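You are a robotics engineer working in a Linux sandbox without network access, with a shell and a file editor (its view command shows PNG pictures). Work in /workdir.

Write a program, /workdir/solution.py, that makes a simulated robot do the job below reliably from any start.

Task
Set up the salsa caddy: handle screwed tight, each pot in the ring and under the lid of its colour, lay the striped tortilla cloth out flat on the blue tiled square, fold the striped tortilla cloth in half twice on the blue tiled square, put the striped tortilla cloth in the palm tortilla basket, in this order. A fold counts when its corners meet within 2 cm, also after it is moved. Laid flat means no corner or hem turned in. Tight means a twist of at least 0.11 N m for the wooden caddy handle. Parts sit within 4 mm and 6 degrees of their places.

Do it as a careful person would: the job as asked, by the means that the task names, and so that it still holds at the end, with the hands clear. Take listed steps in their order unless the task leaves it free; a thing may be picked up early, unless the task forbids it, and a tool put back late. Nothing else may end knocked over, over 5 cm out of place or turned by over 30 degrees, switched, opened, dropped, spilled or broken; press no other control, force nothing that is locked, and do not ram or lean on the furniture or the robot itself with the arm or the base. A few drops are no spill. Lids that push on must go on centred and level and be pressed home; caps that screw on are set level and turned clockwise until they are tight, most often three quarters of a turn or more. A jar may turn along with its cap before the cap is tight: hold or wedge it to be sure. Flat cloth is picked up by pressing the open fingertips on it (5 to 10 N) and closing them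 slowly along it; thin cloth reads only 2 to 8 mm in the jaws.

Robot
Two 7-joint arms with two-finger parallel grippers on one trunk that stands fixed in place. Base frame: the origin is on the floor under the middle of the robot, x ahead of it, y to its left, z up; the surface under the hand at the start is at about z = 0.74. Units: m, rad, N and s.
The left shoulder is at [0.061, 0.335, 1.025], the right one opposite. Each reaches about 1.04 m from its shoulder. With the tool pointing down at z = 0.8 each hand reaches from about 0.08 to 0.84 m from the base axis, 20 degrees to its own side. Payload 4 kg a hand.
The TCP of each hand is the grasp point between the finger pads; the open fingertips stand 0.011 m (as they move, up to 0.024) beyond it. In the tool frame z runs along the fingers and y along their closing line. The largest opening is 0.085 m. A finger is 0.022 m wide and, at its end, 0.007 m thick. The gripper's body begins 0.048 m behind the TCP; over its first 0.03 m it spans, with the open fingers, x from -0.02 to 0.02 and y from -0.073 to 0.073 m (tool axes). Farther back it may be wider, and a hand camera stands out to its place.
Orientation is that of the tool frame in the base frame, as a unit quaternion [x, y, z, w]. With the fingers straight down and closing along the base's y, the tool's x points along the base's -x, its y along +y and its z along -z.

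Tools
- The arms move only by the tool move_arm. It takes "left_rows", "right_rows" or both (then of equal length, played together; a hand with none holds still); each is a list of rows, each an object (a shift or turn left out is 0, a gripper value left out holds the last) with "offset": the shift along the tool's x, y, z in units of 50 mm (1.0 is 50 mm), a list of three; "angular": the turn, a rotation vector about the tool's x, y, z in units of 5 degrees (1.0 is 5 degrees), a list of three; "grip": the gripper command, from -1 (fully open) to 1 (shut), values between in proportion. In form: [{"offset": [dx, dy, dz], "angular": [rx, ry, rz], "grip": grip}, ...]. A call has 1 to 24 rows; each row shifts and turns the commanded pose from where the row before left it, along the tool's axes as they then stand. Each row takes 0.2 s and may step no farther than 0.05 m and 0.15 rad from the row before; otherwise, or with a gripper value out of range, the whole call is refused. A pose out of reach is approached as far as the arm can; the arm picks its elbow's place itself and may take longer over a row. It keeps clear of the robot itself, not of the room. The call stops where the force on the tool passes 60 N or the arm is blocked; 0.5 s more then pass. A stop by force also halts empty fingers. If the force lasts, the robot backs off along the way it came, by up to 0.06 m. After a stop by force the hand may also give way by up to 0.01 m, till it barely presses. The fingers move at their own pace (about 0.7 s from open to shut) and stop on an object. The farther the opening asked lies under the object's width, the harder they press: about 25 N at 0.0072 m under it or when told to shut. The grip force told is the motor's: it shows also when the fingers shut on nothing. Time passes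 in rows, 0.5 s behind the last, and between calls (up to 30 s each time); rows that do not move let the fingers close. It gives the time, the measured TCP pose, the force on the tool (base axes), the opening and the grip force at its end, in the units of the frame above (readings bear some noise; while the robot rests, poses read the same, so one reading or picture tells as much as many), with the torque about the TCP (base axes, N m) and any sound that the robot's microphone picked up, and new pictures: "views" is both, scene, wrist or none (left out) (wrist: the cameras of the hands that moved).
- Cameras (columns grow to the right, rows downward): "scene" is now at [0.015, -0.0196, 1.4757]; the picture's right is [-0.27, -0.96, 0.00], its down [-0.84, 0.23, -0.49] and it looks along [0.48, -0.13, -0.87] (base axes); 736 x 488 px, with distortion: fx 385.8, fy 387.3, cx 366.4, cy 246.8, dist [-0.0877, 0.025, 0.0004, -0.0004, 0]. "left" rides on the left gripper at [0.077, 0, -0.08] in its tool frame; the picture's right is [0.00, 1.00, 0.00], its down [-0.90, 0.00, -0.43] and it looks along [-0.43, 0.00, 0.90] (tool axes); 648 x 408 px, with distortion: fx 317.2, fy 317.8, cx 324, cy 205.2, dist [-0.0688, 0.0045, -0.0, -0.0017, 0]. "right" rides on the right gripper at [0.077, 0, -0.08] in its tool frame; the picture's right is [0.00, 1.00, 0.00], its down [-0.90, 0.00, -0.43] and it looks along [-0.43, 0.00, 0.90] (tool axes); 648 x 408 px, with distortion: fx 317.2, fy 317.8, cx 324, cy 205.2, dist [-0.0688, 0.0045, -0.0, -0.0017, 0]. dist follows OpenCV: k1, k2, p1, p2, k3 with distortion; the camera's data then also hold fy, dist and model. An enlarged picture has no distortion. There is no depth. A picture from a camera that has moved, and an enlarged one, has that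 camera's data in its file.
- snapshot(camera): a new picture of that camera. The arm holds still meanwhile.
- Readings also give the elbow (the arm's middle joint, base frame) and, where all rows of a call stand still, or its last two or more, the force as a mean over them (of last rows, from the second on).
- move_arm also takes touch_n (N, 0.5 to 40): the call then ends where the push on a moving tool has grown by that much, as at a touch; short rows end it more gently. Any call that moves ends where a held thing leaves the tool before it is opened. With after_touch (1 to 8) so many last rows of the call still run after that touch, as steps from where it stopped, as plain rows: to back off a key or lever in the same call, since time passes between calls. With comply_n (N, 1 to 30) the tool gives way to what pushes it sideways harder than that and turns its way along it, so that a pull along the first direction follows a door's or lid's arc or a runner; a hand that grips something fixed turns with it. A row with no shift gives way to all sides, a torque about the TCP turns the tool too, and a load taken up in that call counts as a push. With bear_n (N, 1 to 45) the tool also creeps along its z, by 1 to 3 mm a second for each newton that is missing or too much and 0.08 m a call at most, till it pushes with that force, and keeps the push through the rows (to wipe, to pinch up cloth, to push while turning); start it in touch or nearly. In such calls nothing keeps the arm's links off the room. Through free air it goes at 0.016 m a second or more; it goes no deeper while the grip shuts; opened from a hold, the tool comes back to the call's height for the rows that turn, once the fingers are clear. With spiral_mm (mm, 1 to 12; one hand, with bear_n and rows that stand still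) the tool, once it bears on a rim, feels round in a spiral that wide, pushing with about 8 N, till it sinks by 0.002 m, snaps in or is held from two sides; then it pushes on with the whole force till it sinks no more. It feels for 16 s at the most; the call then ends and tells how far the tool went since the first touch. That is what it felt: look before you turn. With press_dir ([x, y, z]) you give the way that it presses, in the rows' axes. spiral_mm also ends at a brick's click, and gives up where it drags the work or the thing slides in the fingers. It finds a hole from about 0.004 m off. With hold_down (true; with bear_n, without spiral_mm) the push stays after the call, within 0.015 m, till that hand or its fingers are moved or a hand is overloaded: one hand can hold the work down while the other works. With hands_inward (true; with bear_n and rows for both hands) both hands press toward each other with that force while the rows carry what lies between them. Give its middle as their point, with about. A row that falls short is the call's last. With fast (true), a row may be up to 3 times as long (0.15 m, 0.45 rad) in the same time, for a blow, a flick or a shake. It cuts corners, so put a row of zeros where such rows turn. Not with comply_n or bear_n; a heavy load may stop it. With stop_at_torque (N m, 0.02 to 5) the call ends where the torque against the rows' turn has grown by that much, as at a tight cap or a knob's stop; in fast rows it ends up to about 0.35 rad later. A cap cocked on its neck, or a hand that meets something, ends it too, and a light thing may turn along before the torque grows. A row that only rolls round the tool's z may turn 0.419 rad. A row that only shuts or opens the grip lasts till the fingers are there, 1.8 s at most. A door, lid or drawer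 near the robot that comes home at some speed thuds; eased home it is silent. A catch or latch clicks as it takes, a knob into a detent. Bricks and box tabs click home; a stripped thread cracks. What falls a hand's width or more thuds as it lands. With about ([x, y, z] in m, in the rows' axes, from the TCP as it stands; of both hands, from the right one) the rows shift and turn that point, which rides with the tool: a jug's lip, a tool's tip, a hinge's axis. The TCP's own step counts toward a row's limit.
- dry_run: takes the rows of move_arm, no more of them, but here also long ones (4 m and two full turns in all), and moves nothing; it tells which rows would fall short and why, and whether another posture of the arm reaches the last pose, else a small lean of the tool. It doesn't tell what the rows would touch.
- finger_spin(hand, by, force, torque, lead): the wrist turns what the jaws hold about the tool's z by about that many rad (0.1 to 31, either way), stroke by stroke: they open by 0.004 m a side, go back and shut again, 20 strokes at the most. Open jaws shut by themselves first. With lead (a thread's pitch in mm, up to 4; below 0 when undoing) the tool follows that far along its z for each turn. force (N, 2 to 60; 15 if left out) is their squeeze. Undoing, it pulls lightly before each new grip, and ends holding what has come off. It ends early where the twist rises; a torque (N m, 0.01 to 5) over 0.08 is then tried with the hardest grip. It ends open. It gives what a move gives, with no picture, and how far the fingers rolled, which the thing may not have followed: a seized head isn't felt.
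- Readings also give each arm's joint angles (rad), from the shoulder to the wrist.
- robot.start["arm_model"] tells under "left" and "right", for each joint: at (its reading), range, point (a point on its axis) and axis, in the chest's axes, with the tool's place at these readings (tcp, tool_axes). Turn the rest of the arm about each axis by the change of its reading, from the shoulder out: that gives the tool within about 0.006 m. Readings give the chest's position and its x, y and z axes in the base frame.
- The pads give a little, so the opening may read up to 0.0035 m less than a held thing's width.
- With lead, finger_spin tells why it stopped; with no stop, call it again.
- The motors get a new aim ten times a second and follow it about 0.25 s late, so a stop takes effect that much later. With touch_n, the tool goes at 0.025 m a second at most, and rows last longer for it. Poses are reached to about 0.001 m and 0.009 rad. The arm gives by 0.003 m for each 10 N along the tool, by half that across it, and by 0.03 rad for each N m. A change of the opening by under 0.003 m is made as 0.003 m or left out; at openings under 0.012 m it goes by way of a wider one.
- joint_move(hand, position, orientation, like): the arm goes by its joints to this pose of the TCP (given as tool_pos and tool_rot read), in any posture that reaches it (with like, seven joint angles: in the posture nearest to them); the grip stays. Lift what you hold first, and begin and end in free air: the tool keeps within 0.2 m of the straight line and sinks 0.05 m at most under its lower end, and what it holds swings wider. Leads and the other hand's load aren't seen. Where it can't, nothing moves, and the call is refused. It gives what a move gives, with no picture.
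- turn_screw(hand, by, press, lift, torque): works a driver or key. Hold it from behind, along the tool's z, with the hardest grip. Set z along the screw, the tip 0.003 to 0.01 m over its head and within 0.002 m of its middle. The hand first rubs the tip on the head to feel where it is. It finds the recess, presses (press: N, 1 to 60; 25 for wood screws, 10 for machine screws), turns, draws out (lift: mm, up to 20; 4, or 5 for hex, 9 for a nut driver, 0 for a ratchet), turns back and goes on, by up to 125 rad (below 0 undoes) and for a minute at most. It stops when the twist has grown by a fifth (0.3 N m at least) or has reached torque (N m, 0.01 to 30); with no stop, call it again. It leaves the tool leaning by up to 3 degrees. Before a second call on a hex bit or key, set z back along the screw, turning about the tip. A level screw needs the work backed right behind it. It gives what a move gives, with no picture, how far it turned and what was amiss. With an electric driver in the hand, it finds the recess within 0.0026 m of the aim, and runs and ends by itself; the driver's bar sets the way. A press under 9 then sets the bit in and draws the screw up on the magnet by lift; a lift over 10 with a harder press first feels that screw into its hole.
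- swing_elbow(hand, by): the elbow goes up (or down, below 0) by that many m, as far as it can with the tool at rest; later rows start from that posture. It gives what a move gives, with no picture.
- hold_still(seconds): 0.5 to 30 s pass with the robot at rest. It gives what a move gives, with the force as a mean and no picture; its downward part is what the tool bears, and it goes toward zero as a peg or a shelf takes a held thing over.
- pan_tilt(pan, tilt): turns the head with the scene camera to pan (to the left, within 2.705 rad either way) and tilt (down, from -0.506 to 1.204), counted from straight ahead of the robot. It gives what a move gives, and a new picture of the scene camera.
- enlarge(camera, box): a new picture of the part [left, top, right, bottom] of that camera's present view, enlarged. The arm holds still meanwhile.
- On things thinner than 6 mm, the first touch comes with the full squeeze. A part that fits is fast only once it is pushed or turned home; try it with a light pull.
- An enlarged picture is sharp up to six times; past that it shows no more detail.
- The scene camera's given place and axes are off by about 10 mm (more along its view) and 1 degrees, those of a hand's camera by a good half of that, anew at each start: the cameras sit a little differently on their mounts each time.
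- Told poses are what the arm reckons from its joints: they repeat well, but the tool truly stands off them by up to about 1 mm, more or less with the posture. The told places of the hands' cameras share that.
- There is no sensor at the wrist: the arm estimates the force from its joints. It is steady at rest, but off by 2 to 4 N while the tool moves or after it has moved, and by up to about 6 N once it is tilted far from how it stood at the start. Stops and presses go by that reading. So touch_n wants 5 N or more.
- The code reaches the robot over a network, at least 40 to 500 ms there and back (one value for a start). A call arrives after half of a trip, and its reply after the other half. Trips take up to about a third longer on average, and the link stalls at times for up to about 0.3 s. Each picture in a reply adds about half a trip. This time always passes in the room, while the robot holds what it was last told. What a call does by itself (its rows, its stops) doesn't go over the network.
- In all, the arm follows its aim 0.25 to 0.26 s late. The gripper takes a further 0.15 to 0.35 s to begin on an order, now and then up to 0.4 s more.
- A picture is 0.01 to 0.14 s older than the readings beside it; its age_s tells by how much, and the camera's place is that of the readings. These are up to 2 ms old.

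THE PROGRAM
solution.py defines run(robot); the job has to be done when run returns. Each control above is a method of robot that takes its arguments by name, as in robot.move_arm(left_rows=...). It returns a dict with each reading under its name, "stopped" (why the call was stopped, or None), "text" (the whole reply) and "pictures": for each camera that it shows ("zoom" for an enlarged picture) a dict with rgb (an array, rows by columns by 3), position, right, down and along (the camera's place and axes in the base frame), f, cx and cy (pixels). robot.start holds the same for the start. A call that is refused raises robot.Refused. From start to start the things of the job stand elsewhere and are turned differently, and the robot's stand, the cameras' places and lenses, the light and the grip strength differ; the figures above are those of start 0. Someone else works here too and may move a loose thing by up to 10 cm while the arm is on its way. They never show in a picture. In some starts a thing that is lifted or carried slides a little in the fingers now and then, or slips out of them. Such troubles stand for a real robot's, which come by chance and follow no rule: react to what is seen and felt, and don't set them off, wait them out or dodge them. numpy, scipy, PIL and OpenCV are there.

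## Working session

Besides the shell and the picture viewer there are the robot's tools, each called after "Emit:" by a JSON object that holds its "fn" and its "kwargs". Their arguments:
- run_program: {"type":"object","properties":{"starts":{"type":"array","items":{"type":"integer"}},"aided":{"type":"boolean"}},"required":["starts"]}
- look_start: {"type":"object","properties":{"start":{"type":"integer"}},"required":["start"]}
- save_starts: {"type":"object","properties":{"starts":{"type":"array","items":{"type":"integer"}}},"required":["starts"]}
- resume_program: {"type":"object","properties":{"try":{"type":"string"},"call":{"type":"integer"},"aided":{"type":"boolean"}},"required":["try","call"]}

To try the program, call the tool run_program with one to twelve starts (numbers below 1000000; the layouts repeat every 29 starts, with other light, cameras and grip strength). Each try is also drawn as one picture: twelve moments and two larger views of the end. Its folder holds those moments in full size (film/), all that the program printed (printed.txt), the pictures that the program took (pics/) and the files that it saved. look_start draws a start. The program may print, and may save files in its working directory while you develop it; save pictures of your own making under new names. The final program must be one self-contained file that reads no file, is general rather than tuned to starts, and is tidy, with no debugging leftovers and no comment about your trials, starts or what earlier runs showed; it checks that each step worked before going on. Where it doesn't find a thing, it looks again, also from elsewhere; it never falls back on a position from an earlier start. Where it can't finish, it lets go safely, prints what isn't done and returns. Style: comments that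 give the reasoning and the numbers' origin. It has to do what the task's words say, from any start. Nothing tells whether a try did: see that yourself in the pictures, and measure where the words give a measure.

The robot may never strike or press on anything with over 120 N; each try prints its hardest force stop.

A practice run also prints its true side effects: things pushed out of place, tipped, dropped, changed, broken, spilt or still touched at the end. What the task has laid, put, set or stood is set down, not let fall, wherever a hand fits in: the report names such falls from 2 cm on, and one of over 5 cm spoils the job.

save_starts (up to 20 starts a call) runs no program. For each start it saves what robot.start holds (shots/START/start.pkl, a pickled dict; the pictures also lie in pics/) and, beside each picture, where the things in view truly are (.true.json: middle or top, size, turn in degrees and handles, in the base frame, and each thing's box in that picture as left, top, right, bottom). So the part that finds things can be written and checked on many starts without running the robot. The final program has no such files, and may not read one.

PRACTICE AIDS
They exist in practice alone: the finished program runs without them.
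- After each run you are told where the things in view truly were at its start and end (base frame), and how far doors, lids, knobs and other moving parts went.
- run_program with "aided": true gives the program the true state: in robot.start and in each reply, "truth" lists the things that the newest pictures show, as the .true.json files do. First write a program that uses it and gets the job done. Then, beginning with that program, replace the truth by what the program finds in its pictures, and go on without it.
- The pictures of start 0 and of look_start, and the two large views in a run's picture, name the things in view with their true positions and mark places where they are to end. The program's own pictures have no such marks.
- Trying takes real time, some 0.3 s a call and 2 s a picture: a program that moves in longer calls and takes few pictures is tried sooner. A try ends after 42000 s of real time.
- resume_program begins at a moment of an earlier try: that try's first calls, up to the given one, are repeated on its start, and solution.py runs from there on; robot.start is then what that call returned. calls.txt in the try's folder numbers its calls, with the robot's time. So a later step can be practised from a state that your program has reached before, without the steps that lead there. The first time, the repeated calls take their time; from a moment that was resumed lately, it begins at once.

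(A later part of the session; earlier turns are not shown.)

Emit:
{"fn": "run_program", "kwargs": {"starts": [412,423,425,426,427,428,429,435,436,437,438,440], "aided": true}}

```text
start 412: the program ran to its end; ended at 248 s after 115 calls; force stops 0; side effects: none; picture: runs/137_start412/film.png
truly, at the start (base frame, m): stone caddy base middle [0.603, -0.3, 0.756], turned -169.0 degrees; red salsa pot middle [0.396, -0.087, 0.761], turned 53.0 degrees; red pot lid middle [0.329, -0.331, 0.763], turned -89.0 degrees; green salsa pot middle [0.41, -0.37, 0.769], turned 140.0 degrees; green pot lid middle [0.308, -0.41, 0.763], turned 105.0 degrees; white cream pot middle [0.293, -0.492, 0.769], turned 97.0 degrees; white pot lid middle [0.328, -0.253, 0.763], turned -89.0 degrees; wooden caddy handle middle [0.401, -0.486, 0.81], turned -89.0 degrees; striped tortilla cloth middle [0.677, 0.381, 0.754], its own corners [[0.802, 0.398, 0.741], [0.739, 0.428, 0.741], [0.614, 0.321, 0.741], [0.71, 0.312, 0.74]], 26% lying open; blue tiled square top [0.465, -0.02, 0.74], turned 90.0 degrees; tortilla basket top [0.398, 0.31, 0.745], turned -89.0 degrees; purple prep board middle [0.369, -0.366, 0.744], turned -89.0 degrees; palm tortilla basket middle [0.398, 0.31, 0.76], turned -89.0 degrees; caddy leaflet middle [0.869, -0.139, 0.873], turned -98.0 degrees
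truly, at the end (base frame, m): stone caddy base middle [0.603, -0.3, 0.756], turned -169.0 degrees; red salsa pot middle [0.396, -0.087, 0.761], turned 53.0 degrees; red pot lid middle [0.329, -0.331, 0.763], turned -89.0 degrees; green salsa pot middle [0.41, -0.37, 0.769], turned 140.0 degrees; green pot lid middle [0.308, -0.41, 0.763], turned 105.0 degrees; white cream pot middle [0.293, -0.492, 0.769], turned 97.0 degrees; white pot lid middle [0.328, -0.253, 0.763], turned -89.0 degrees; wooden caddy handle middle [0.546, -0.078, 0.802], turned 10.0 degrees; striped tortilla cloth middle [0.677, 0.381, 0.754], its own corners [[0.802, 0.398, 0.741], [0.739, 0.428, 0.741], [0.614, 0.321, 0.741], [0.71, 0.312, 0.74]], 26% lying open; blue tiled square top [0.465, -0.02, 0.74], turned 90.0 degrees; tortilla basket top [0.398, 0.31, 0.745], turned -89.0 degrees; palm tortilla basket middle [0.398, 0.31, 0.76], turned -89.0 degrees; caddy leaflet middle [0.869, -0.139, 0.873], turned -98.0 degrees; purple prep board middle [0.369, -0.366, 0.744], turned -89.0 degrees
standing support 0.73
dropped [[0.609, -0.36, 0.779]]
fallen [ 0.609 -0.361  0.777] [ 0.99 -0.01  0.12] 0.92 [[0.609, -0.36, 0.779]]
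  stood [[0.546, -0.078, 0.802]]
mount_handle: the brown handle is no longer where it was seen
mount_handle: the brown handle is no longer where it was seen

start 423: the program ran to its end; ended at 216 s after 119 calls; force stops 0; side effects: none; picture: runs/137_start423/film.png
truly, at the start (base frame, m): stone caddy base middle [0.546, -0.374, 0.756], turned 176.0 degrees; red salsa pot middle [0.387, -0.33, 0.769], turned 163.0 degrees; red pot lid middle [0.286, -0.434, 0.763], turned -91.0 degrees; green salsa pot middle [0.366, -0.435, 0.769], turned -91.0 degrees; green pot lid middle [0.279, -0.573, 0.763], turned -56.0 degrees; white cream pot middle [0.365, -0.513, 0.769], turned -91.0 degrees; white pot lid middle [0.283, -0.349, 0.763], turned -58.0 degrees; wooden caddy handle middle [0.355, -0.591, 0.81], turned -91.0 degrees; striped tortilla cloth middle [0.617, 0.272, 0.758], its own corners [[0.746, 0.277, 0.743], [0.654, 0.31, 0.741], [0.538, 0.228, 0.741], [0.678, 0.244, 0.774]], 20% lying open; blue tiled square top [0.415, -0.12, 0.74], turned 90.0 degrees; tortilla basket top [0.332, 0.186, 0.745], turned -96.0 degrees; palm tortilla basket middle [0.332, 0.186, 0.76], turned -96.0 degrees; purple prep board middle [0.326, -0.471, 0.744], turned -91.0 degrees; caddy leaflet middle [0.814, -0.194, 0.873], turned -81.0 degrees
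truly, at the end (base frame, m): stone caddy base middle [0.546, -0.375, 0.756], turned 176.0 degrees; red salsa pot middle [0.387, -0.33, 0.769], turned 163.0 degrees; red pot lid middle [0.286, -0.434, 0.763], turned -91.0 degrees; green salsa pot middle [0.366, -0.435, 0.769], turned -91.0 degrees; green pot lid middle [0.279, -0.573, 0.763], turned -56.0 degrees; white cream pot middle [0.365, -0.513, 0.769], turned -91.0 degrees; white pot lid middle [0.283, -0.349, 0.763], turned -58.0 degrees; wooden caddy handle middle [0.546, -0.375, 0.825], turned -10.0 degrees; striped tortilla cloth middle [0.617, 0.272, 0.758], its own corners [[0.746, 0.277, 0.743], [0.654, 0.31, 0.741], [0.538, 0.228, 0.741], [0.678, 0.244, 0.774]], 20% lying open; blue tiled square top [0.415, -0.12, 0.74], turned 90.0 degrees; tortilla basket top [0.332, 0.186, 0.745], turned -96.0 degrees; purple prep board middle [0.326, -0.471, 0.744], turned -91.0 degrees; caddy leaflet middle [0.814, -0.194, 0.873], turned -81.0 degrees; palm tortilla basket middle [0.332, 0.186, 0.76], turned -96.0 degrees
standing support 0.78
dropped [[0.555, -0.4, 0.772]]
fallen [ 0.555 -0.4    0.77 ] [0.99 0.11 0.01] 0.92 [[0.555, -0.4, 0.772]]
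  stood [[0.494, -0.183, 0.802]]
MOUNTED

start 425: the program ran to its end; ended at 241 s after 115 calls; force stops 0; side effects: none; picture: runs/137_start425/film.png
truly, at the start (base frame, m): stone caddy base middle [0.555, -0.258, 0.756], turned -85.0 degrees; red salsa pot middle [0.415, -0.03, 0.761], turned -25.0 degrees; red pot lid middle [0.285, -0.289, 0.763], turned -90.0 degrees; green salsa pot middle [0.386, -0.287, 0.769], turned 79.0 degrees; green pot lid middle [0.275, -0.47, 0.763], turned 68.0 degrees; white cream pot middle [0.264, -0.384, 0.769], turned -11.0 degrees; white pot lid middle [0.284, -0.043, 0.755], turned -174.0 degrees; wooden caddy handle middle [0.355, -0.445, 0.81], turned -90.0 degrees; striped tortilla cloth middle [0.593, 0.344, 0.756], its own corners [[0.712, 0.296, 0.764], [0.667, 0.384, 0.741], [0.553, 0.332, 0.741], [0.622, 0.312, 0.751]], 25% lying open; blue tiled square top [0.415, 0.03, 0.74], turned 90.0 degrees; tortilla basket top [0.341, 0.337, 0.745], turned -97.0 degrees; palm tortilla basket middle [0.341, 0.337, 0.76], turned -97.0 degrees; caddy leaflet middle [0.812, 0.047, 0.873], turned -97.0 degrees; purple prep board middle [0.325, -0.325, 0.744], turned -90.0 degrees
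truly, at the end (base frame, m): stone caddy base middle [0.555, -0.258, 0.756], turned -85.0 degrees; red salsa pot middle [0.415, -0.03, 0.761], turned -25.0 degrees; red pot lid middle [0.285, -0.289, 0.763], turned -90.0 degrees; green salsa pot middle [0.386, -0.287, 0.769], turned 79.0 degrees; green pot lid middle [0.275, -0.47, 0.763], turned 68.0 degrees; white cream pot middle [0.264, -0.384, 0.769], turned -11.0 degrees; white pot lid middle [0.284, -0.043, 0.755], turned -174.0 degrees; wooden caddy handle middle [0.546, -0.032, 0.802], turned 146.0 degrees; striped tortilla cloth middle [0.593, 0.344, 0.756], its own corners [[0.712, 0.296, 0.764], [0.667, 0.384, 0.741], [0.553, 0.332, 0.741], [0.622, 0.312, 0.751]], 25% lying open; blue tiled square top [0.415, 0.03, 0.74], turned 90.0 degrees; tortilla basket top [0.341, 0.337, 0.745], turned -97.0 degrees; caddy leaflet middle [0.812, 0.047, 0.873], turned -97.0 degrees; palm tortilla basket middle [0.341, 0.337, 0.76], turned -97.0 degrees; purple prep board middle [0.325, -0.325, 0.744], turned -90.0 degrees
standing support 0.74
dropped [[0.494, -0.429, 0.754]]
fallen [ 0.495 -0.429  0.752] [ 0.87 -0.5   0.03] 0.80 [[0.494, -0.429, 0.754]]
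  stood [[0.546, -0.032, 0.802]]
mount_handle: the brown handle is no longer where it was seen
mount_handle: the brown handle is no longer where it was seen

start 426: the program ran to its end; ended at 276 s after 125 calls; force stops 0; side effects: none; picture: runs/137_start426/film.png
truly, at the start (base frame, m): stone caddy base middle [0.602, -0.356, 0.756], turned -93.0 degrees; red salsa pot middle [0.437, -0.217, 0.769], turned -93.0 degrees; red pot lid middle [0.33, -0.235, 0.763], turned -104.0 degrees; green salsa pot middle [0.433, -0.295, 0.769], turned -93.0 degrees; green pot lid middle [0.349, -0.369, 0.763], turned -93.0 degrees; white cream pot middle [0.429, -0.373, 0.769], turned -93.0 degrees; white pot lid middle [0.322, -0.022, 0.755], turned -166.0 degrees; wooden caddy handle middle [0.415, -0.45, 0.81], turned -93.0 degrees; striped tortilla cloth middle [0.687, 0.399, 0.759], its own corners [[0.81, 0.364, 0.741], [0.761, 0.415, 0.741], [0.649, 0.41, 0.749], [0.708, 0.395, 0.767]], 22% lying open; blue tiled square top [0.465, 0.03, 0.74], turned 90.0 degrees; tortilla basket top [0.391, 0.363, 0.745], turned -98.0 degrees; palm tortilla basket middle [0.391, 0.363, 0.76], turned -98.0 degrees; purple prep board middle [0.391, -0.329, 0.744], turned -93.0 degrees; caddy leaflet middle [0.835, -0.136, 0.873], turned -91.0 degrees
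truly, at the end (base frame, m): stone caddy base middle [0.602, -0.356, 0.756], turned -93.0 degrees; red salsa pot middle [0.437, -0.217, 0.769], turned -93.0 degrees; red pot lid middle [0.33, -0.235, 0.763], turned -104.0 degrees; green salsa pot middle [0.433, -0.295, 0.769], turned -93.0 degrees; green pot lid middle [0.349, -0.369, 0.763], turned -93.0 degrees; white cream pot middle [0.429, -0.373, 0.769], turned -93.0 degrees; white pot lid middle [0.322, -0.022, 0.755], turned -166.0 degrees; wooden caddy handle middle [0.546, -0.034, 0.802], turned -4.0 degrees; striped tortilla cloth middle [0.687, 0.399, 0.759], its own corners [[0.81, 0.364, 0.741], [0.761, 0.415, 0.741], [0.649, 0.41, 0.749], [0.708, 0.395, 0.767]], 22% lying open; blue tiled square top [0.465, 0.03, 0.74], turned 90.0 degrees; tortilla basket top [0.391, 0.363, 0.745], turned -98.0 degrees; palm tortilla basket middle [0.391, 0.363, 0.76], turned -98.0 degrees; caddy leaflet middle [0.835, -0.136, 0.873], turned -91.0 degrees; purple prep board middle [0.391, -0.329, 0.744], turned -93.0 degrees
standing support 0.80
dropped [[0.647, -0.4, 0.772]]
fallen [ 0.646 -0.401  0.77 ] [ 0.89 -0.45  0.04] 0.79 [[0.647, -0.4, 0.772]]
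mount_handle: a pose was out of reach
fallen [ 0.657 -0.406  0.77 ] [ 0.9  -0.43  0.02] 0.80 [[0.657, -0.405, 0.772]]
  stood [[0.546, -0.034, 0.802]]
mount_handle: the brown handle is no longer where it was seen

start 427: the program ran to its end; ended at 228 s after 123 calls; force stops 0; side effects: none; picture: runs/137_start427/film.png
truly, at the start (base frame, m): stone caddy base middle [0.564, -0.454, 0.756], turned 2.0 degrees; red salsa pot middle [0.319, -0.177, 0.761], turned -162.0 degrees; red pot lid middle [0.285, -0.439, 0.763], turned -90.0 degrees; green salsa pot middle [0.365, -0.439, 0.769], turned -90.0 degrees; green pot lid middle [0.256, -0.567, 0.763], turned 28.0 degrees; white cream pot middle [0.365, -0.517, 0.769], turned -90.0 degrees; white pot lid middle [0.285, -0.361, 0.763], turned -90.0 degrees; wooden caddy handle middle [0.355, -0.595, 0.81], turned -90.0 degrees; striped tortilla cloth middle [0.653, 0.305, 0.756], its own corners [[0.745, 0.247, 0.745], [0.708, 0.325, 0.741], [0.647, 0.306, 0.772], [0.704, 0.282, 0.762]], 20% lying open; blue tiled square top [0.415, -0.12, 0.74], turned 90.0 degrees; tortilla basket top [0.334, 0.196, 0.745], turned -90.0 degrees; palm tortilla basket middle [0.334, 0.196, 0.76], turned -90.0 degrees; purple prep board middle [0.325, -0.475, 0.744], turned -90.0 degrees; red peg middle [0.31, -1.115, 0.748], turned -6.0 degrees; caddy leaflet middle [0.806, -0.192, 0.873], turned -85.0 degrees
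truly, at the end (base frame, m): stone caddy base middle [0.564, -0.454, 0.756], turned 2.0 degrees; red salsa pot middle [0.319, -0.177, 0.761], turned -162.0 degrees; red pot lid middle [0.285, -0.439, 0.763], turned -90.0 degrees; green salsa pot middle [0.365, -0.439, 0.769], turned -90.0 degrees; green pot lid middle [0.256, -0.567, 0.763], turned 28.0 degrees; white cream pot middle [0.365, -0.517, 0.769], turned -90.0 degrees; white pot lid middle [0.285, -0.361, 0.763], turned -90.0 degrees; wooden caddy handle middle [0.5, -0.183, 0.802], turned -130.0 degrees; striped tortilla cloth middle [0.653, 0.305, 0.756], its own corners [[0.745, 0.247, 0.745], [0.708, 0.325, 0.741], [0.647, 0.306, 0.772], [0.704, 0.282, 0.762]], 20% lying open; blue tiled square top [0.415, -0.12, 0.74], turned 90.0 degrees; tortilla basket top [0.334, 0.196, 0.745], turned -90.0 degrees; caddy leaflet middle [0.806, -0.192, 0.873], turned -85.0 degrees; palm tortilla basket middle [0.334, 0.196, 0.76], turned -90.0 degrees; purple prep board middle [0.325, -0.475, 0.744], turned -90.0 degrees
standing support 0.72
dropped [[0.456, -0.457, 0.754]]
fallen [ 0.458 -0.456  0.753] [-0.01  1.    0.  ] 0.93 [[0.456, -0.457, 0.754]]
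mount_handle: stopped in row 5 (right hand): the held thing left the tool; the commanded pose is now the measured one
fallen [ 0.452 -0.454  0.752] [ 0.1   1.   -0.01] 0.96 [[0.45, -0.455, 0.754]]
  stood [[0.5, -0.183, 0.802]]
mount_handle: the brown handle is no longer where it was seen

start 428: the program ran to its end; ended at 227 s after 116 calls; force stops 0; side effects: none; picture: runs/137_start428/film.png
truly, at the start (base frame, m): stone caddy base middle [0.592, -0.344, 0.756], turned -104.0 degrees; red salsa pot middle [0.455, -0.114, 0.761], turned -30.0 degrees; red pot lid middle [0.335, -0.339, 0.763], turned -90.0 degrees; green salsa pot middle [0.415, -0.339, 0.769], turned -90.0 degrees; green pot lid middle [0.335, -0.417, 0.763], turned -90.0 degrees; white cream pot middle [0.33, -0.503, 0.769], turned -53.0 degrees; white pot lid middle [0.335, -0.261, 0.763], turned -90.0 degrees; wooden caddy handle middle [0.405, -0.495, 0.81], turned -90.0 degrees; striped tortilla cloth middle [0.669, 0.303, 0.757], its own corners [[0.791, 0.252, 0.768], [0.72, 0.335, 0.744], [0.611, 0.273, 0.742], [0.715, 0.296, 0.76]], 20% lying open; blue tiled square top [0.465, -0.02, 0.74], turned 90.0 degrees; tortilla basket top [0.394, 0.29, 0.745], turned -94.0 degrees; purple prep board middle [0.375, -0.375, 0.744], turned -90.0 degrees; palm tortilla basket middle [0.394, 0.29, 0.76], turned -94.0 degrees; caddy leaflet middle [0.839, 0.027, 0.873], turned -104.0 degrees
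truly, at the end (base frame, m): stone caddy base middle [0.592, -0.344, 0.756], turned -104.0 degrees; red salsa pot middle [0.455, -0.114, 0.761], turned -30.0 degrees; red pot lid middle [0.337, -0.342, 0.763], turned -89.0 degrees; green salsa pot middle [0.417, -0.341, 0.769], turned -89.0 degrees; green pot lid middle [0.338, -0.42, 0.763], turned -89.0 degrees; white cream pot middle [0.335, -0.506, 0.769], turned -52.0 degrees; white pot lid middle [0.336, -0.264, 0.763], turned -89.0 degrees; wooden caddy handle middle [0.545, -0.039, 0.802], turned -76.0 degrees; striped tortilla cloth middle [0.669, 0.303, 0.757], its own corners [[0.791, 0.252, 0.768], [0.72, 0.335, 0.744], [0.611, 0.273, 0.742], [0.715, 0.296, 0.76]], 20% lying open; blue tiled square top [0.465, -0.02, 0.74], turned 90.0 degrees; tortilla basket top [0.394, 0.29, 0.745], turned -94.0 degrees; caddy leaflet middle [0.839, 0.027, 0.873], turned -104.0 degrees; palm tortilla basket middle [0.394, 0.29, 0.76], turned -94.0 degrees; purple prep board middle [0.378, -0.377, 0.744], turned -89.0 degrees
standing support 0.66
dropped [[0.492, -0.393, 0.763]]
fallen [ 0.493 -0.393  0.758] [-0.5  -0.86 -0.11] 0.76 [[0.492, -0.393, 0.763]]
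  stood [[0.545, -0.039, 0.802]]
mount_handle: the brown handle is no longer where it was seen
mount_handle: the brown handle is no longer where it was seen

start 429: the program crashed; ended at 50 s after 30 calls; force stops 0; side effects: none; picture: runs/137_start429/film.png
truly, at the start (base frame, m): stone caddy base middle [0.585, -0.27, 0.756], turned -90.0 degrees; red salsa pot middle [0.39, -0.034, 0.761], turned -132.0 degrees; red pot lid middle [0.335, -0.264, 0.763], turned -87.0 degrees; green salsa pot middle [0.44, -0.249, 0.769], turned -95.0 degrees; green pot lid middle [0.313, -0.463, 0.76], turned 16.0 degrees; white cream pot middle [0.397, -0.348, 0.769], turned 179.0 degrees; white pot lid middle [0.322, -0.161, 0.763], turned -110.0 degrees; wooden caddy handle middle [0.413, -0.415, 0.81], turned -87.0 degrees; striped tortilla cloth middle [0.644, 0.389, 0.757], its own corners [[0.764, 0.423, 0.741], [0.701, 0.443, 0.744], [0.588, 0.327, 0.741], [0.72, 0.376, 0.78]], 24% lying open; blue tiled square top [0.465, 0.03, 0.74], turned 90.0 degrees; tortilla basket top [0.385, 0.358, 0.745], turned -86.0 degrees; palm tortilla basket middle [0.385, 0.358, 0.76], turned -86.0 degrees; purple prep board middle [0.377, -0.297, 0.744], turned -87.0 degrees; caddy leaflet middle [0.836, 0.079, 0.873], turned -88.0 degrees
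truly, at the end (base frame, m): stone caddy base middle [0.585, -0.27, 0.756], turned -90.0 degrees; red salsa pot middle [0.39, -0.034, 0.761], turned -132.0 degrees; red pot lid middle [0.335, -0.264, 0.763], turned -87.0 degrees; green salsa pot middle [0.44, -0.249, 0.769], turned -95.0 degrees; green pot lid middle [0.313, -0.463, 0.76], turned 16.0 degrees; white cream pot middle [0.397, -0.348, 0.769], turned 179.0 degrees; white pot lid middle [0.322, -0.161, 0.763], turned -110.0 degrees; wooden caddy handle middle [0.413, -0.415, 0.81], turned -87.0 degrees; striped tortilla cloth middle [0.644, 0.389, 0.757], its own corners [[0.764, 0.423, 0.741], [0.701, 0.443, 0.744], [0.588, 0.327, 0.741], [0.72, 0.376, 0.78]], 24% lying open; blue tiled square top [0.465, 0.03, 0.74], turned 90.0 degrees; tortilla basket top [0.385, 0.358, 0.745], turned -86.0 degrees; palm tortilla basket middle [0.385, 0.358, 0.76], turned -86.0 degrees; purple prep board middle [0.377, -0.297, 0.744], turned -87.0 degrees
find_workplace: the blue tiled square was not seen
find_workplace: the blue tiled square was not seen
find_workplace: the blue tiled square was not seen
find_workplace: the blue tiled square was not seen
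find_workplace: the blue tiled square was not seen
Traceback (most recent call last):
  File "solution.py", line 2085, in run
    caddy = Caddy(rig, persist(find_workplace, rig))
                       ~~~~~~~^^^^^^^^^^^^^^^^^^^^^
  File "solution.py", line 2049, in persist
    return step(*arguments)
  File "solution.py", line 2033, in find_workplace
    raise Trouble("the blue tiled square was not seen")
<run_path>.Trouble: the blue tiled square was not seen

start 435: the program ran to its end; ended at 206 s after 114 calls; force stops 0; side effects: none; picture: runs/137_start435/film.png
truly, at the start (base frame, m): stone caddy base middle [0.563, -0.408, 0.756], turned 4.0 degrees; red salsa pot middle [0.414, -0.244, 0.761], turned 5.0 degrees; red pot lid middle [0.285, -0.439, 0.763], turned -90.0 degrees; green salsa pot middle [0.365, -0.439, 0.769], turned -90.0 degrees; green pot lid middle [0.275, -0.551, 0.763], turned -85.0 degrees; white cream pot middle [0.365, -0.517, 0.769], turned -90.0 degrees; white pot lid middle [0.285, -0.361, 0.763], turned -90.0 degrees; wooden caddy handle middle [0.355, -0.595, 0.81], turned -90.0 degrees; striped tortilla cloth middle [0.601, 0.256, 0.756], its own corners [[0.724, 0.293, 0.741], [0.649, 0.309, 0.747], [0.539, 0.191, 0.741], [0.668, 0.25, 0.782]], 25% lying open; blue tiled square top [0.415, -0.12, 0.74], turned 90.0 degrees; tortilla basket top [0.35, 0.185, 0.745], turned -90.0 degrees; palm tortilla basket middle [0.35, 0.185, 0.76], turned -90.0 degrees; purple prep board middle [0.325, -0.475, 0.744], turned -90.0 degrees; caddy leaflet middle [0.804, -0.155, 0.873], turned -94.0 degrees; red peg middle [0.31, -1.115, 0.748], turned -6.0 degrees
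truly, at the end (base frame, m): stone caddy base middle [0.563, -0.408, 0.756], turned 4.0 degrees; red salsa pot middle [0.414, -0.244, 0.761], turned 5.0 degrees; red pot lid middle [0.285, -0.439, 0.763], turned -90.0 degrees; green salsa pot middle [0.365, -0.439, 0.769], turned -90.0 degrees; green pot lid middle [0.275, -0.551, 0.763], turned -85.0 degrees; white cream pot middle [0.365, -0.517, 0.769], turned -90.0 degrees; white pot lid middle [0.285, -0.361, 0.763], turned -90.0 degrees; wooden caddy handle middle [0.493, -0.133, 0.802], turned 3.0 degrees; striped tortilla cloth middle [0.601, 0.256, 0.756], its own corners [[0.724, 0.293, 0.741], [0.649, 0.309, 0.747], [0.539, 0.191, 0.741], [0.668, 0.25, 0.782]], 25% lying open; blue tiled square top [0.415, -0.12, 0.74], turned 90.0 degrees; tortilla basket top [0.35, 0.185, 0.745], turned -90.0 degrees; caddy leaflet middle [0.804, -0.155, 0.873], turned -94.0 degrees; palm tortilla basket middle [0.35, 0.185, 0.76], turned -90.0 degrees; purple prep board middle [0.325, -0.475, 0.744], turned -90.0 degrees
standing support 0.63
dropped [[0.506, -0.497, 0.767]]
fallen [ 0.505 -0.498  0.765] [0.93 0.28 0.25] 0.91 [[0.506, -0.497, 0.767]]
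  stood [[0.493, -0.133, 0.802]]
mount_handle: the brown handle is no longer where it was seen
mount_handle: the brown handle is no longer where it was seen

start 436: the program ran to its end; ended at 218 s after 115 calls; force stops 0; side effects: none; picture: runs/137_start436/film.png
truly, at the start (base frame, m): stone caddy base middle [0.604, -0.282, 0.756], turned -3.0 degrees; red salsa pot middle [0.434, -0.078, 0.761], turned 110.0 degrees; red pot lid middle [0.337, -0.29, 0.763], turned -90.0 degrees; green salsa pot middle [0.417, -0.29, 0.769], turned -90.0 degrees; green pot lid middle [0.336, -0.416, 0.763], turned -102.0 degrees; white cream pot middle [0.418, -0.368, 0.769], turned -90.0 degrees; white pot lid middle [0.335, -0.157, 0.759], turned 162.0 degrees; wooden caddy handle middle [0.408, -0.446, 0.81], turned -90.0 degrees; striped tortilla cloth middle [0.663, 0.351, 0.757], its own corners [[0.782, 0.315, 0.76], [0.719, 0.388, 0.741], [0.617, 0.327, 0.741], [0.693, 0.313, 0.763]], 20% lying open; blue tiled square top [0.465, 0.03, 0.74], turned 90.0 degrees; tortilla basket top [0.4, 0.335, 0.745], turned -90.0 degrees; palm tortilla basket middle [0.4, 0.335, 0.76], turned -90.0 degrees; purple prep board middle [0.378, -0.326, 0.744], turned -90.0 degrees; caddy leaflet middle [0.835, 0.077, 0.873], turned -107.0 degrees
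truly, at the end (base frame, m): stone caddy base middle [0.604, -0.282, 0.756], turned -3.0 degrees; red salsa pot middle [0.434, -0.078, 0.761], turned 110.0 degrees; red pot lid middle [0.337, -0.29, 0.763], turned -90.0 degrees; green salsa pot middle [0.417, -0.29, 0.769], turned -90.0 degrees; green pot lid middle [0.336, -0.416, 0.763], turned -102.0 degrees; white cream pot middle [0.418, -0.368, 0.769], turned -90.0 degrees; white pot lid middle [0.335, -0.157, 0.759], turned 162.0 degrees; wooden caddy handle middle [0.544, -0.035, 0.802], turned 141.0 degrees; striped tortilla cloth middle [0.663, 0.351, 0.757], its own corners [[0.782, 0.315, 0.76], [0.719, 0.388, 0.741], [0.617, 0.327, 0.741], [0.693, 0.313, 0.763]], 20% lying open; blue tiled square top [0.465, 0.03, 0.74], turned 90.0 degrees; tortilla basket top [0.4, 0.335, 0.745], turned -90.0 degrees; palm tortilla basket middle [0.4, 0.335, 0.76], turned -90.0 degrees; caddy leaflet middle [0.835, 0.077, 0.873], turned -107.0 degrees; purple prep board middle [0.378, -0.326, 0.744], turned -90.0 degrees
standing support 0.59
dropped [[0.516, -0.413, 0.762]]
fallen [ 0.515 -0.413  0.756] [-0.48 -0.87 -0.14] 0.80 [[0.516, -0.413, 0.762]]
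  stood [[0.544, -0.035, 0.802]]
mount_handle: the brown handle is no longer where it was seen
mount_handle: the brown handle is no longer where it was seen

start 437: the program ran to its end; ended at 202 s after 111 calls; force stops 0; side effects: none; picture: runs/137_start437/film.png
truly, at the start (base frame, m): stone caddy base middle [0.68, -0.2, 0.756], turned -94.0 degrees; red salsa pot middle [0.507, -0.11, 0.761], turned -75.0 degrees; red pot lid middle [0.435, -0.289, 0.763], turned -90.0 degrees; green salsa pot middle [0.515, -0.289, 0.769], turned -90.0 degrees; green pot lid middle [0.425, -0.444, 0.763], turned 145.0 degrees; white cream pot middle [0.515, -0.367, 0.769], turned -90.0 degrees; white pot lid middle [0.435, -0.211, 0.763], turned -90.0 degrees; wooden caddy handle middle [0.505, -0.445, 0.81], turned -90.0 degrees; striped tortilla cloth middle [0.771, 0.461, 0.759], its own corners [[0.881, 0.42, 0.748], [0.832, 0.488, 0.741], [0.751, 0.454, 0.775], [0.818, 0.415, 0.77]], 18% lying open; blue tiled square top [0.565, 0.03, 0.74], turned 90.0 degrees; tortilla basket top [0.481, 0.368, 0.745], turned -86.0 degrees; purple prep board middle [0.475, -0.325, 0.744], turned -90.0 degrees; palm tortilla basket middle [0.481, 0.368, 0.76], turned -86.0 degrees
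truly, at the end (base frame, m): stone caddy base middle [0.68, -0.2, 0.756], turned -94.0 degrees; red salsa pot middle [0.507, -0.11, 0.761], turned -75.0 degrees; red pot lid middle [0.435, -0.289, 0.763], turned -90.0 degrees; green salsa pot middle [0.515, -0.289, 0.769], turned -89.0 degrees; white cream pot middle [0.515, -0.367, 0.769], turned -90.0 degrees; white pot lid middle [0.435, -0.211, 0.763], turned -90.0 degrees; wooden caddy handle middle [0.644, 0.018, 0.802], turned 88.0 degrees; striped tortilla cloth middle [0.771, 0.461, 0.759], its own corners [[0.881, 0.42, 0.748], [0.832, 0.488, 0.741], [0.751, 0.454, 0.775], [0.818, 0.415, 0.77]], 18% lying open; blue tiled square top [0.565, 0.03, 0.74], turned 90.0 degrees; tortilla basket top [0.481, 0.368, 0.745], turned -86.0 degrees; palm tortilla basket middle [0.481, 0.368, 0.76], turned -86.0 degrees; caddy leaflet middle [0.96, -0.07, 0.873], turned -100.0 degrees; purple prep board middle [0.475, -0.325, 0.744], turned -90.0 degrees
standing support 0.69
dropped [[0.582, -0.238, 0.758]]
fallen [ 0.582 -0.239  0.757] [-0.42  0.9   0.06] 0.98 [[0.582, -0.238, 0.758]]
  stood [[0.644, 0.018, 0.802]]
mount_handle: the brown handle is no longer where it was seen
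mount_handle: the brown handle is no longer where it was seen

start 438: the program ran to its end; ended at 284 s after 140 calls; force stops 1, the hardest at 73 N; side effects: none; picture: runs/137_start438/film.png
truly, at the start (base frame, m): stone caddy base middle [0.649, -0.348, 0.756], turned 90.0 degrees; red salsa pot middle [0.471, -0.078, 0.761], turned 161.0 degrees; red pot lid middle [0.385, -0.339, 0.763], turned -90.0 degrees; green salsa pot middle [0.465, -0.339, 0.769], turned -90.0 degrees; green pot lid middle [0.359, -0.446, 0.763], turned 170.0 degrees; white cream pot middle [0.465, -0.417, 0.769], turned -90.0 degrees; white pot lid middle [0.385, -0.261, 0.763], turned -90.0 degrees; wooden caddy handle middle [0.455, -0.495, 0.81], turned -90.0 degrees; striped tortilla cloth middle [0.701, 0.341, 0.756], its own corners [[0.821, 0.386, 0.741], [0.744, 0.399, 0.747], [0.66, 0.312, 0.741], [0.761, 0.293, 0.741]], 24% lying open; blue tiled square top [0.515, -0.02, 0.74], turned 90.0 degrees; tortilla basket top [0.445, 0.29, 0.745], turned -88.0 degrees; purple prep board middle [0.425, -0.375, 0.744], turned -90.0 degrees; palm tortilla basket middle [0.445, 0.29, 0.76], turned -88.0 degrees
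truly, at the end (base frame, m): stone caddy base middle [0.649, -0.348, 0.756], turned 90.0 degrees; red salsa pot middle [0.471, -0.078, 0.761], turned 161.0 degrees; red pot lid middle [0.385, -0.339, 0.763], turned -90.0 degrees; green salsa pot middle [0.461, -0.34, 0.769], turned -91.0 degrees; green pot lid middle [0.359, -0.446, 0.763], turned 169.0 degrees; white cream pot middle [0.465, -0.417, 0.769], turned -90.0 degrees; white pot lid middle [0.385, -0.261, 0.763], turned -90.0 degrees; wooden caddy handle middle [0.594, -0.085, 0.802], turned -135.0 degrees; striped tortilla cloth middle [0.701, 0.341, 0.756], its own corners [[0.821, 0.386, 0.741], [0.744, 0.399, 0.747], [0.66, 0.312, 0.741], [0.761, 0.293, 0.741]], 24% lying open; blue tiled square top [0.515, -0.02, 0.74], turned 90.0 degrees; tortilla basket top [0.445, 0.29, 0.745], turned -88.0 degrees; palm tortilla basket middle [0.445, 0.29, 0.76], turned -88.0 degrees; caddy leaflet middle [0.905, -0.088, 0.873], turned -77.0 degrees; purple prep board middle [0.425, -0.375, 0.744], turned -90.0 degrees
standing support 0.77
dropped [[0.541, -0.345, 0.763]]
fallen [ 0.539 -0.349  0.751] [-0.37  0.93  0.09] 0.72 [[0.541, -0.345, 0.763]]
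  stood [[0.618, -0.038, 0.754]]
mount_handle: stopped in row 1 (right hand): the held thing left the tool; the commanded pose is now the measured one
fallen [ 0.618 -0.041  0.752] [0.44 0.9  0.04] 0.64 [[0.618, -0.038, 0.754]]
  stood [[0.594, -0.085, 0.802]]
mount_handle: the brown handle is no longer where it was seen

start 440: the program crashed; ended at 107 s after 49 calls; force stops 0; side effects: none; picture: runs/137_start440/film.png
truly, at the start (base frame, m): stone caddy base middle [0.745, -0.329, 0.756], turned -86.0 degrees; red salsa pot middle [0.615, -0.142, 0.761], turned 25.0 degrees; red pot lid middle [0.48, -0.326, 0.763], turned -86.0 degrees; green salsa pot middle [0.578, -0.29, 0.769], turned 48.0 degrees; green pot lid middle [0.455, -0.417, 0.763], turned -131.0 degrees; white cream pot middle [0.465, -0.509, 0.769], turned -179.0 degrees; white pot lid middle [0.475, -0.248, 0.763], turned -86.0 degrees; wooden caddy handle middle [0.56, -0.477, 0.81], turned -86.0 degrees; striped tortilla cloth middle [0.824, 0.321, 0.756], its own corners [[0.946, 0.318, 0.755], [0.868, 0.375, 0.747], [0.75, 0.266, 0.741], [0.849, 0.29, 0.744]], 23% lying open; blue tiled square top [0.615, -0.02, 0.74], turned 90.0 degrees; tortilla basket top [0.54, 0.318, 0.745], turned -85.0 degrees; palm tortilla basket middle [0.54, 0.318, 0.76], turned -85.0 degrees; purple prep board middle [0.522, -0.359, 0.744], turned -86.0 degrees
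truly, at the end (base frame, m): stone caddy base middle [0.745, -0.329, 0.756], turned -86.0 degrees; red salsa pot middle [0.615, -0.142, 0.761], turned 25.0 degrees; red pot lid middle [0.48, -0.325, 0.763], turned -86.0 degrees; green salsa pot middle [0.578, -0.29, 0.769], turned 48.0 degrees; green pot lid middle [0.455, -0.417, 0.763], turned -131.0 degrees; white cream pot middle [0.465, -0.509, 0.769], turned -179.0 degrees; white pot lid middle [0.475, -0.248, 0.763], turned -86.0 degrees; wooden caddy handle middle [0.783, -0.219, 0.763], turned -171.0 degrees; striped tortilla cloth middle [0.824, 0.321, 0.756], its own corners [[0.946, 0.318, 0.755], [0.868, 0.375, 0.747], [0.75, 0.266, 0.741], [0.849, 0.29, 0.744]], 23% lying open; blue tiled square top [0.615, -0.02, 0.74], turned 90.0 degrees; tortilla basket top [0.54, 0.318, 0.745], turned -85.0 degrees; purple prep board middle [0.522, -0.359, 0.744], turned -86.0 degrees; palm tortilla basket middle [0.54, 0.318, 0.76], turned -85.0 degrees; caddy leaflet middle [1.019, -0.045, 0.873], turned -78.0 degrees
standing support 0.71
Traceback (most recent call last):
  File "solution.py", line 2102, in run
    rig.go("right", rig.shifted("right", 0.08 * UP))
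    ~~~~~~^^^^^^^^^^^^^^^^^^^^^^^^^^^^^^^^^^^^^^^^^^
  File "solution.py", line 453, in go
    return self.move(Leg({hand: pose}, speed, opening, rows), **options)
           ~~~~~~~~~^^^^^^^^^^^^^^^^^^^^^^^^^^^^^^^^^^^^^^^^^^^^^^^^^^^^
  File "solution.py", line 449, in move
    raise FellShort("a pose was out of reach")
<run_path>.FellShort: a pose was out of reach
```

```bash
cd /workdir/dev; cp solution_final.py ../solution.py; tail -n +2 o1.txt
```

```text
252 white pot [ 0.595 -0.427  0.757] tilt 0.1 sup 0.93 [('white lid', array([ 0.28 , -0.265,  0.746]), np.float64(1.0))]
292 white lid [ 0.595 -0.427  0.795] tilt 2.0 sup 0.99 []
305 white pot [ 0.595 -0.425  0.762] tilt 3.8 sup 0.77 [('white lid', array([ 0.682, -0.234,  0.746]), np.float64(0.53))]
334 white pot [ 0.595 -0.425  0.762] tilt 3.8 sup 0.83 [('white lid', array([ 0.676, -0.26 ,  0.747]), np.float64(0.56))]
362 white pot [ 0.595 -0.425  0.762] tilt 4.2 sup 0.83 [('white lid', array([ 0.68 , -0.246,  0.755]), np.float64(0.47))]
390 white lid [ 0.595 -0.427  0.795] tilt 2.0 sup 0.99 []
```

```bash
cd /workdir/dev; cmp ../solution.py solution_final.py && echo same; wc -l src/*.py; cat post.py | head -80; cat tail_test.py
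```

```text
same
   151 src/00_head.py
   148 src/10_camera.py
   196 src/20_motion.py
   269 src/30_parts.py
   361 src/40_caddy.py
   230 src/50_sheet.py
   247 src/55_grip.py
   438 src/60_cloth.py
    54 src/90_main.py
  2094 total
from common import *
def cal(run,centre):
    f=run+'/mycal.pkl'
    if not os.path.exists(f):
        P=sorted(glob.glob(run+'/pics/*.png')); i=[k for k,p in enumerate(P) if 'zoom' in p][0]
        sq,m=calibrate([View(pic(p),camname(p),np.zeros(9)) for p in P[i:i+11]],Frame(centre,0))
        pickle.dump((sq.centre,sq.yaw,m),open(f,'wb'))
    c,y,m=pickle.load(open(f,'rb')); return Frame(c,y),m
def lay(run,centre,nums,lidded=()):
    sq,m=cal(run,centre); V=[View(pic(run+'/pics/%03d_right.png'%n),'right',m['right']) for n in nums]
    return Layout(V,Chart(sq,(-0.26, 0.34), (-0.68, 0.12), 0.0025),set(lidded)),V
def show(L,true):
    print('stud err',((L.stud[:2]-true)*1e3).round(1),'handle',L.handle.foot,round(L.handle.support,2),'uneven',round(unevenness([t.rim for t in L.tops.values()])*1e3,1),'loose',list(L.loose))
    for c,t in L.tops.items(): print('   ',t,t.foot.round(4),'tilt %.1f sup %.2f'%(np.degrees(t.tilt),t.support),'r %.1f'%(dist(t.rim,true)*1e3))
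SQ={400:(.465,.03),401:(.465,.03),402:(.515,-.02),403:(.415,-.02),404:(.565,.13),405:(.515,.03),406:(.415,-.12),407:(.465,.03),408:(.565,.03),409:(.515,-.02),410:(.565,.03),411:(.615,-.02)}
ST={400:(.585,-.27),401:(.603,-.378),402:(.652,-.408),403:(.538,-.3),404:(.68,-.072),405:(.635,-.27),406:(.563,-.408),407:(.604,-.281),408:(.68,-.2),409:(.649,-.348),410:(.673,-.261),411:(.745,-.329)}
def rights(R): return [int(os.path.basename(p).split('_')[0]) for p in glob.glob(R+'/pics/*_right.png')]
SQ.update({412:(.465,-.02),418:(.415,-.07),414:(.465,.03),415:(.565,.03)})
def surveys(R,centre):
    N=sorted(rights(R))[6:]; sq,m=cal(R,centre); out=[]
    pos=[np.array(json.load(open(R+'/pics/%03d_right.json'%n))['position']) for n in N]
    for i in range(len(N)-5):
        if all(np.linalg.norm(pos[i+k]-pos[k])<.015 for k in range(6)): out.append(N[i:i+9])
    return out
def draw(V,parts,r=.09,size=250):
    ims=[]
    for v in V:
        mid=parts[0].at(.06 if parts[0].kind=='handle' else .01); c=v.project(np.array([mid]))[0]; w=r*v.focal[0]/np.linalg.norm(mid-v.pos); s=size/2/w
        M=np.array([[s,0,size/2-s*c[0]],[0,s,size/2-s*c[1]]]); im=cv2.warpAffine(np.ascontiguousarray(v.picture['rgb'][:,:,::-1]),M,(size,size),flags=cv2.INTER_CUBIC)
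        for t in parts:
            for q in np.clip(v.project(t.points()[::2])@M[:,:2].T+M[:,2],-99,999): cv2.circle(im,tuple(int(round(a)) for a in q),0,(255,255,0),-1)
        ims.append(im)
    return np.hstack(ims)


_run = run


def run(robot):
    if "truth" not in robot.start:
        return _run(robot)
    rig = Rig(robot)
    caddy = Caddy(rig, persist(find_workplace, rig))
    lay = caddy.survey()
    rng = np.random.default_rng(int(lay.stud[0] * 1e6))
    print("standing support %.2f" % lay.handle.support)

    def truth():
        t = robot.snapshot(camera="scene").get("truth")
        t = t.values() if isinstance(t, dict) else t
        return [x.get("centre") for x in t if "handle" in str(x.get("name"))]
    with contextlib.suppress(Trouble):
        caddy.pick(lay.handle)
        yaw = np.pi + heading(lay.stud - SHOULDER["right"])
        way = caddy.route(lay.handle, lay.stud, yaw)[:rng.integers(5, 12)]
        caddy.follow(way)
        foot = caddy.held_now().foot
        rig.go("right", caddy.holding_at(foot - 0.01 * UP, yaw, unit([*0.3 * toward(rng.uniform(0, 6.28)), 1])), 0.08)
    rig.go("right", opening=OPEN)
    rig.go("right", rig.shifted("right", 0.08 * UP))
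    up = caddy.stand_up

    def stand_up(handle):
        print("fallen", handle.at(0.062).round(3), handle.axis.round(2), "%.2f" % handle.support, truth())
        up(handle)
        print("  stood", truth())
    caddy.stand_up = stand_up
    caddy.tighten = lambda: None
    print("dropped", truth())
    with contextlib.suppress(Trouble):
        persist(caddy.mount_handle, tries=2)
        print("MOUNTED")
```

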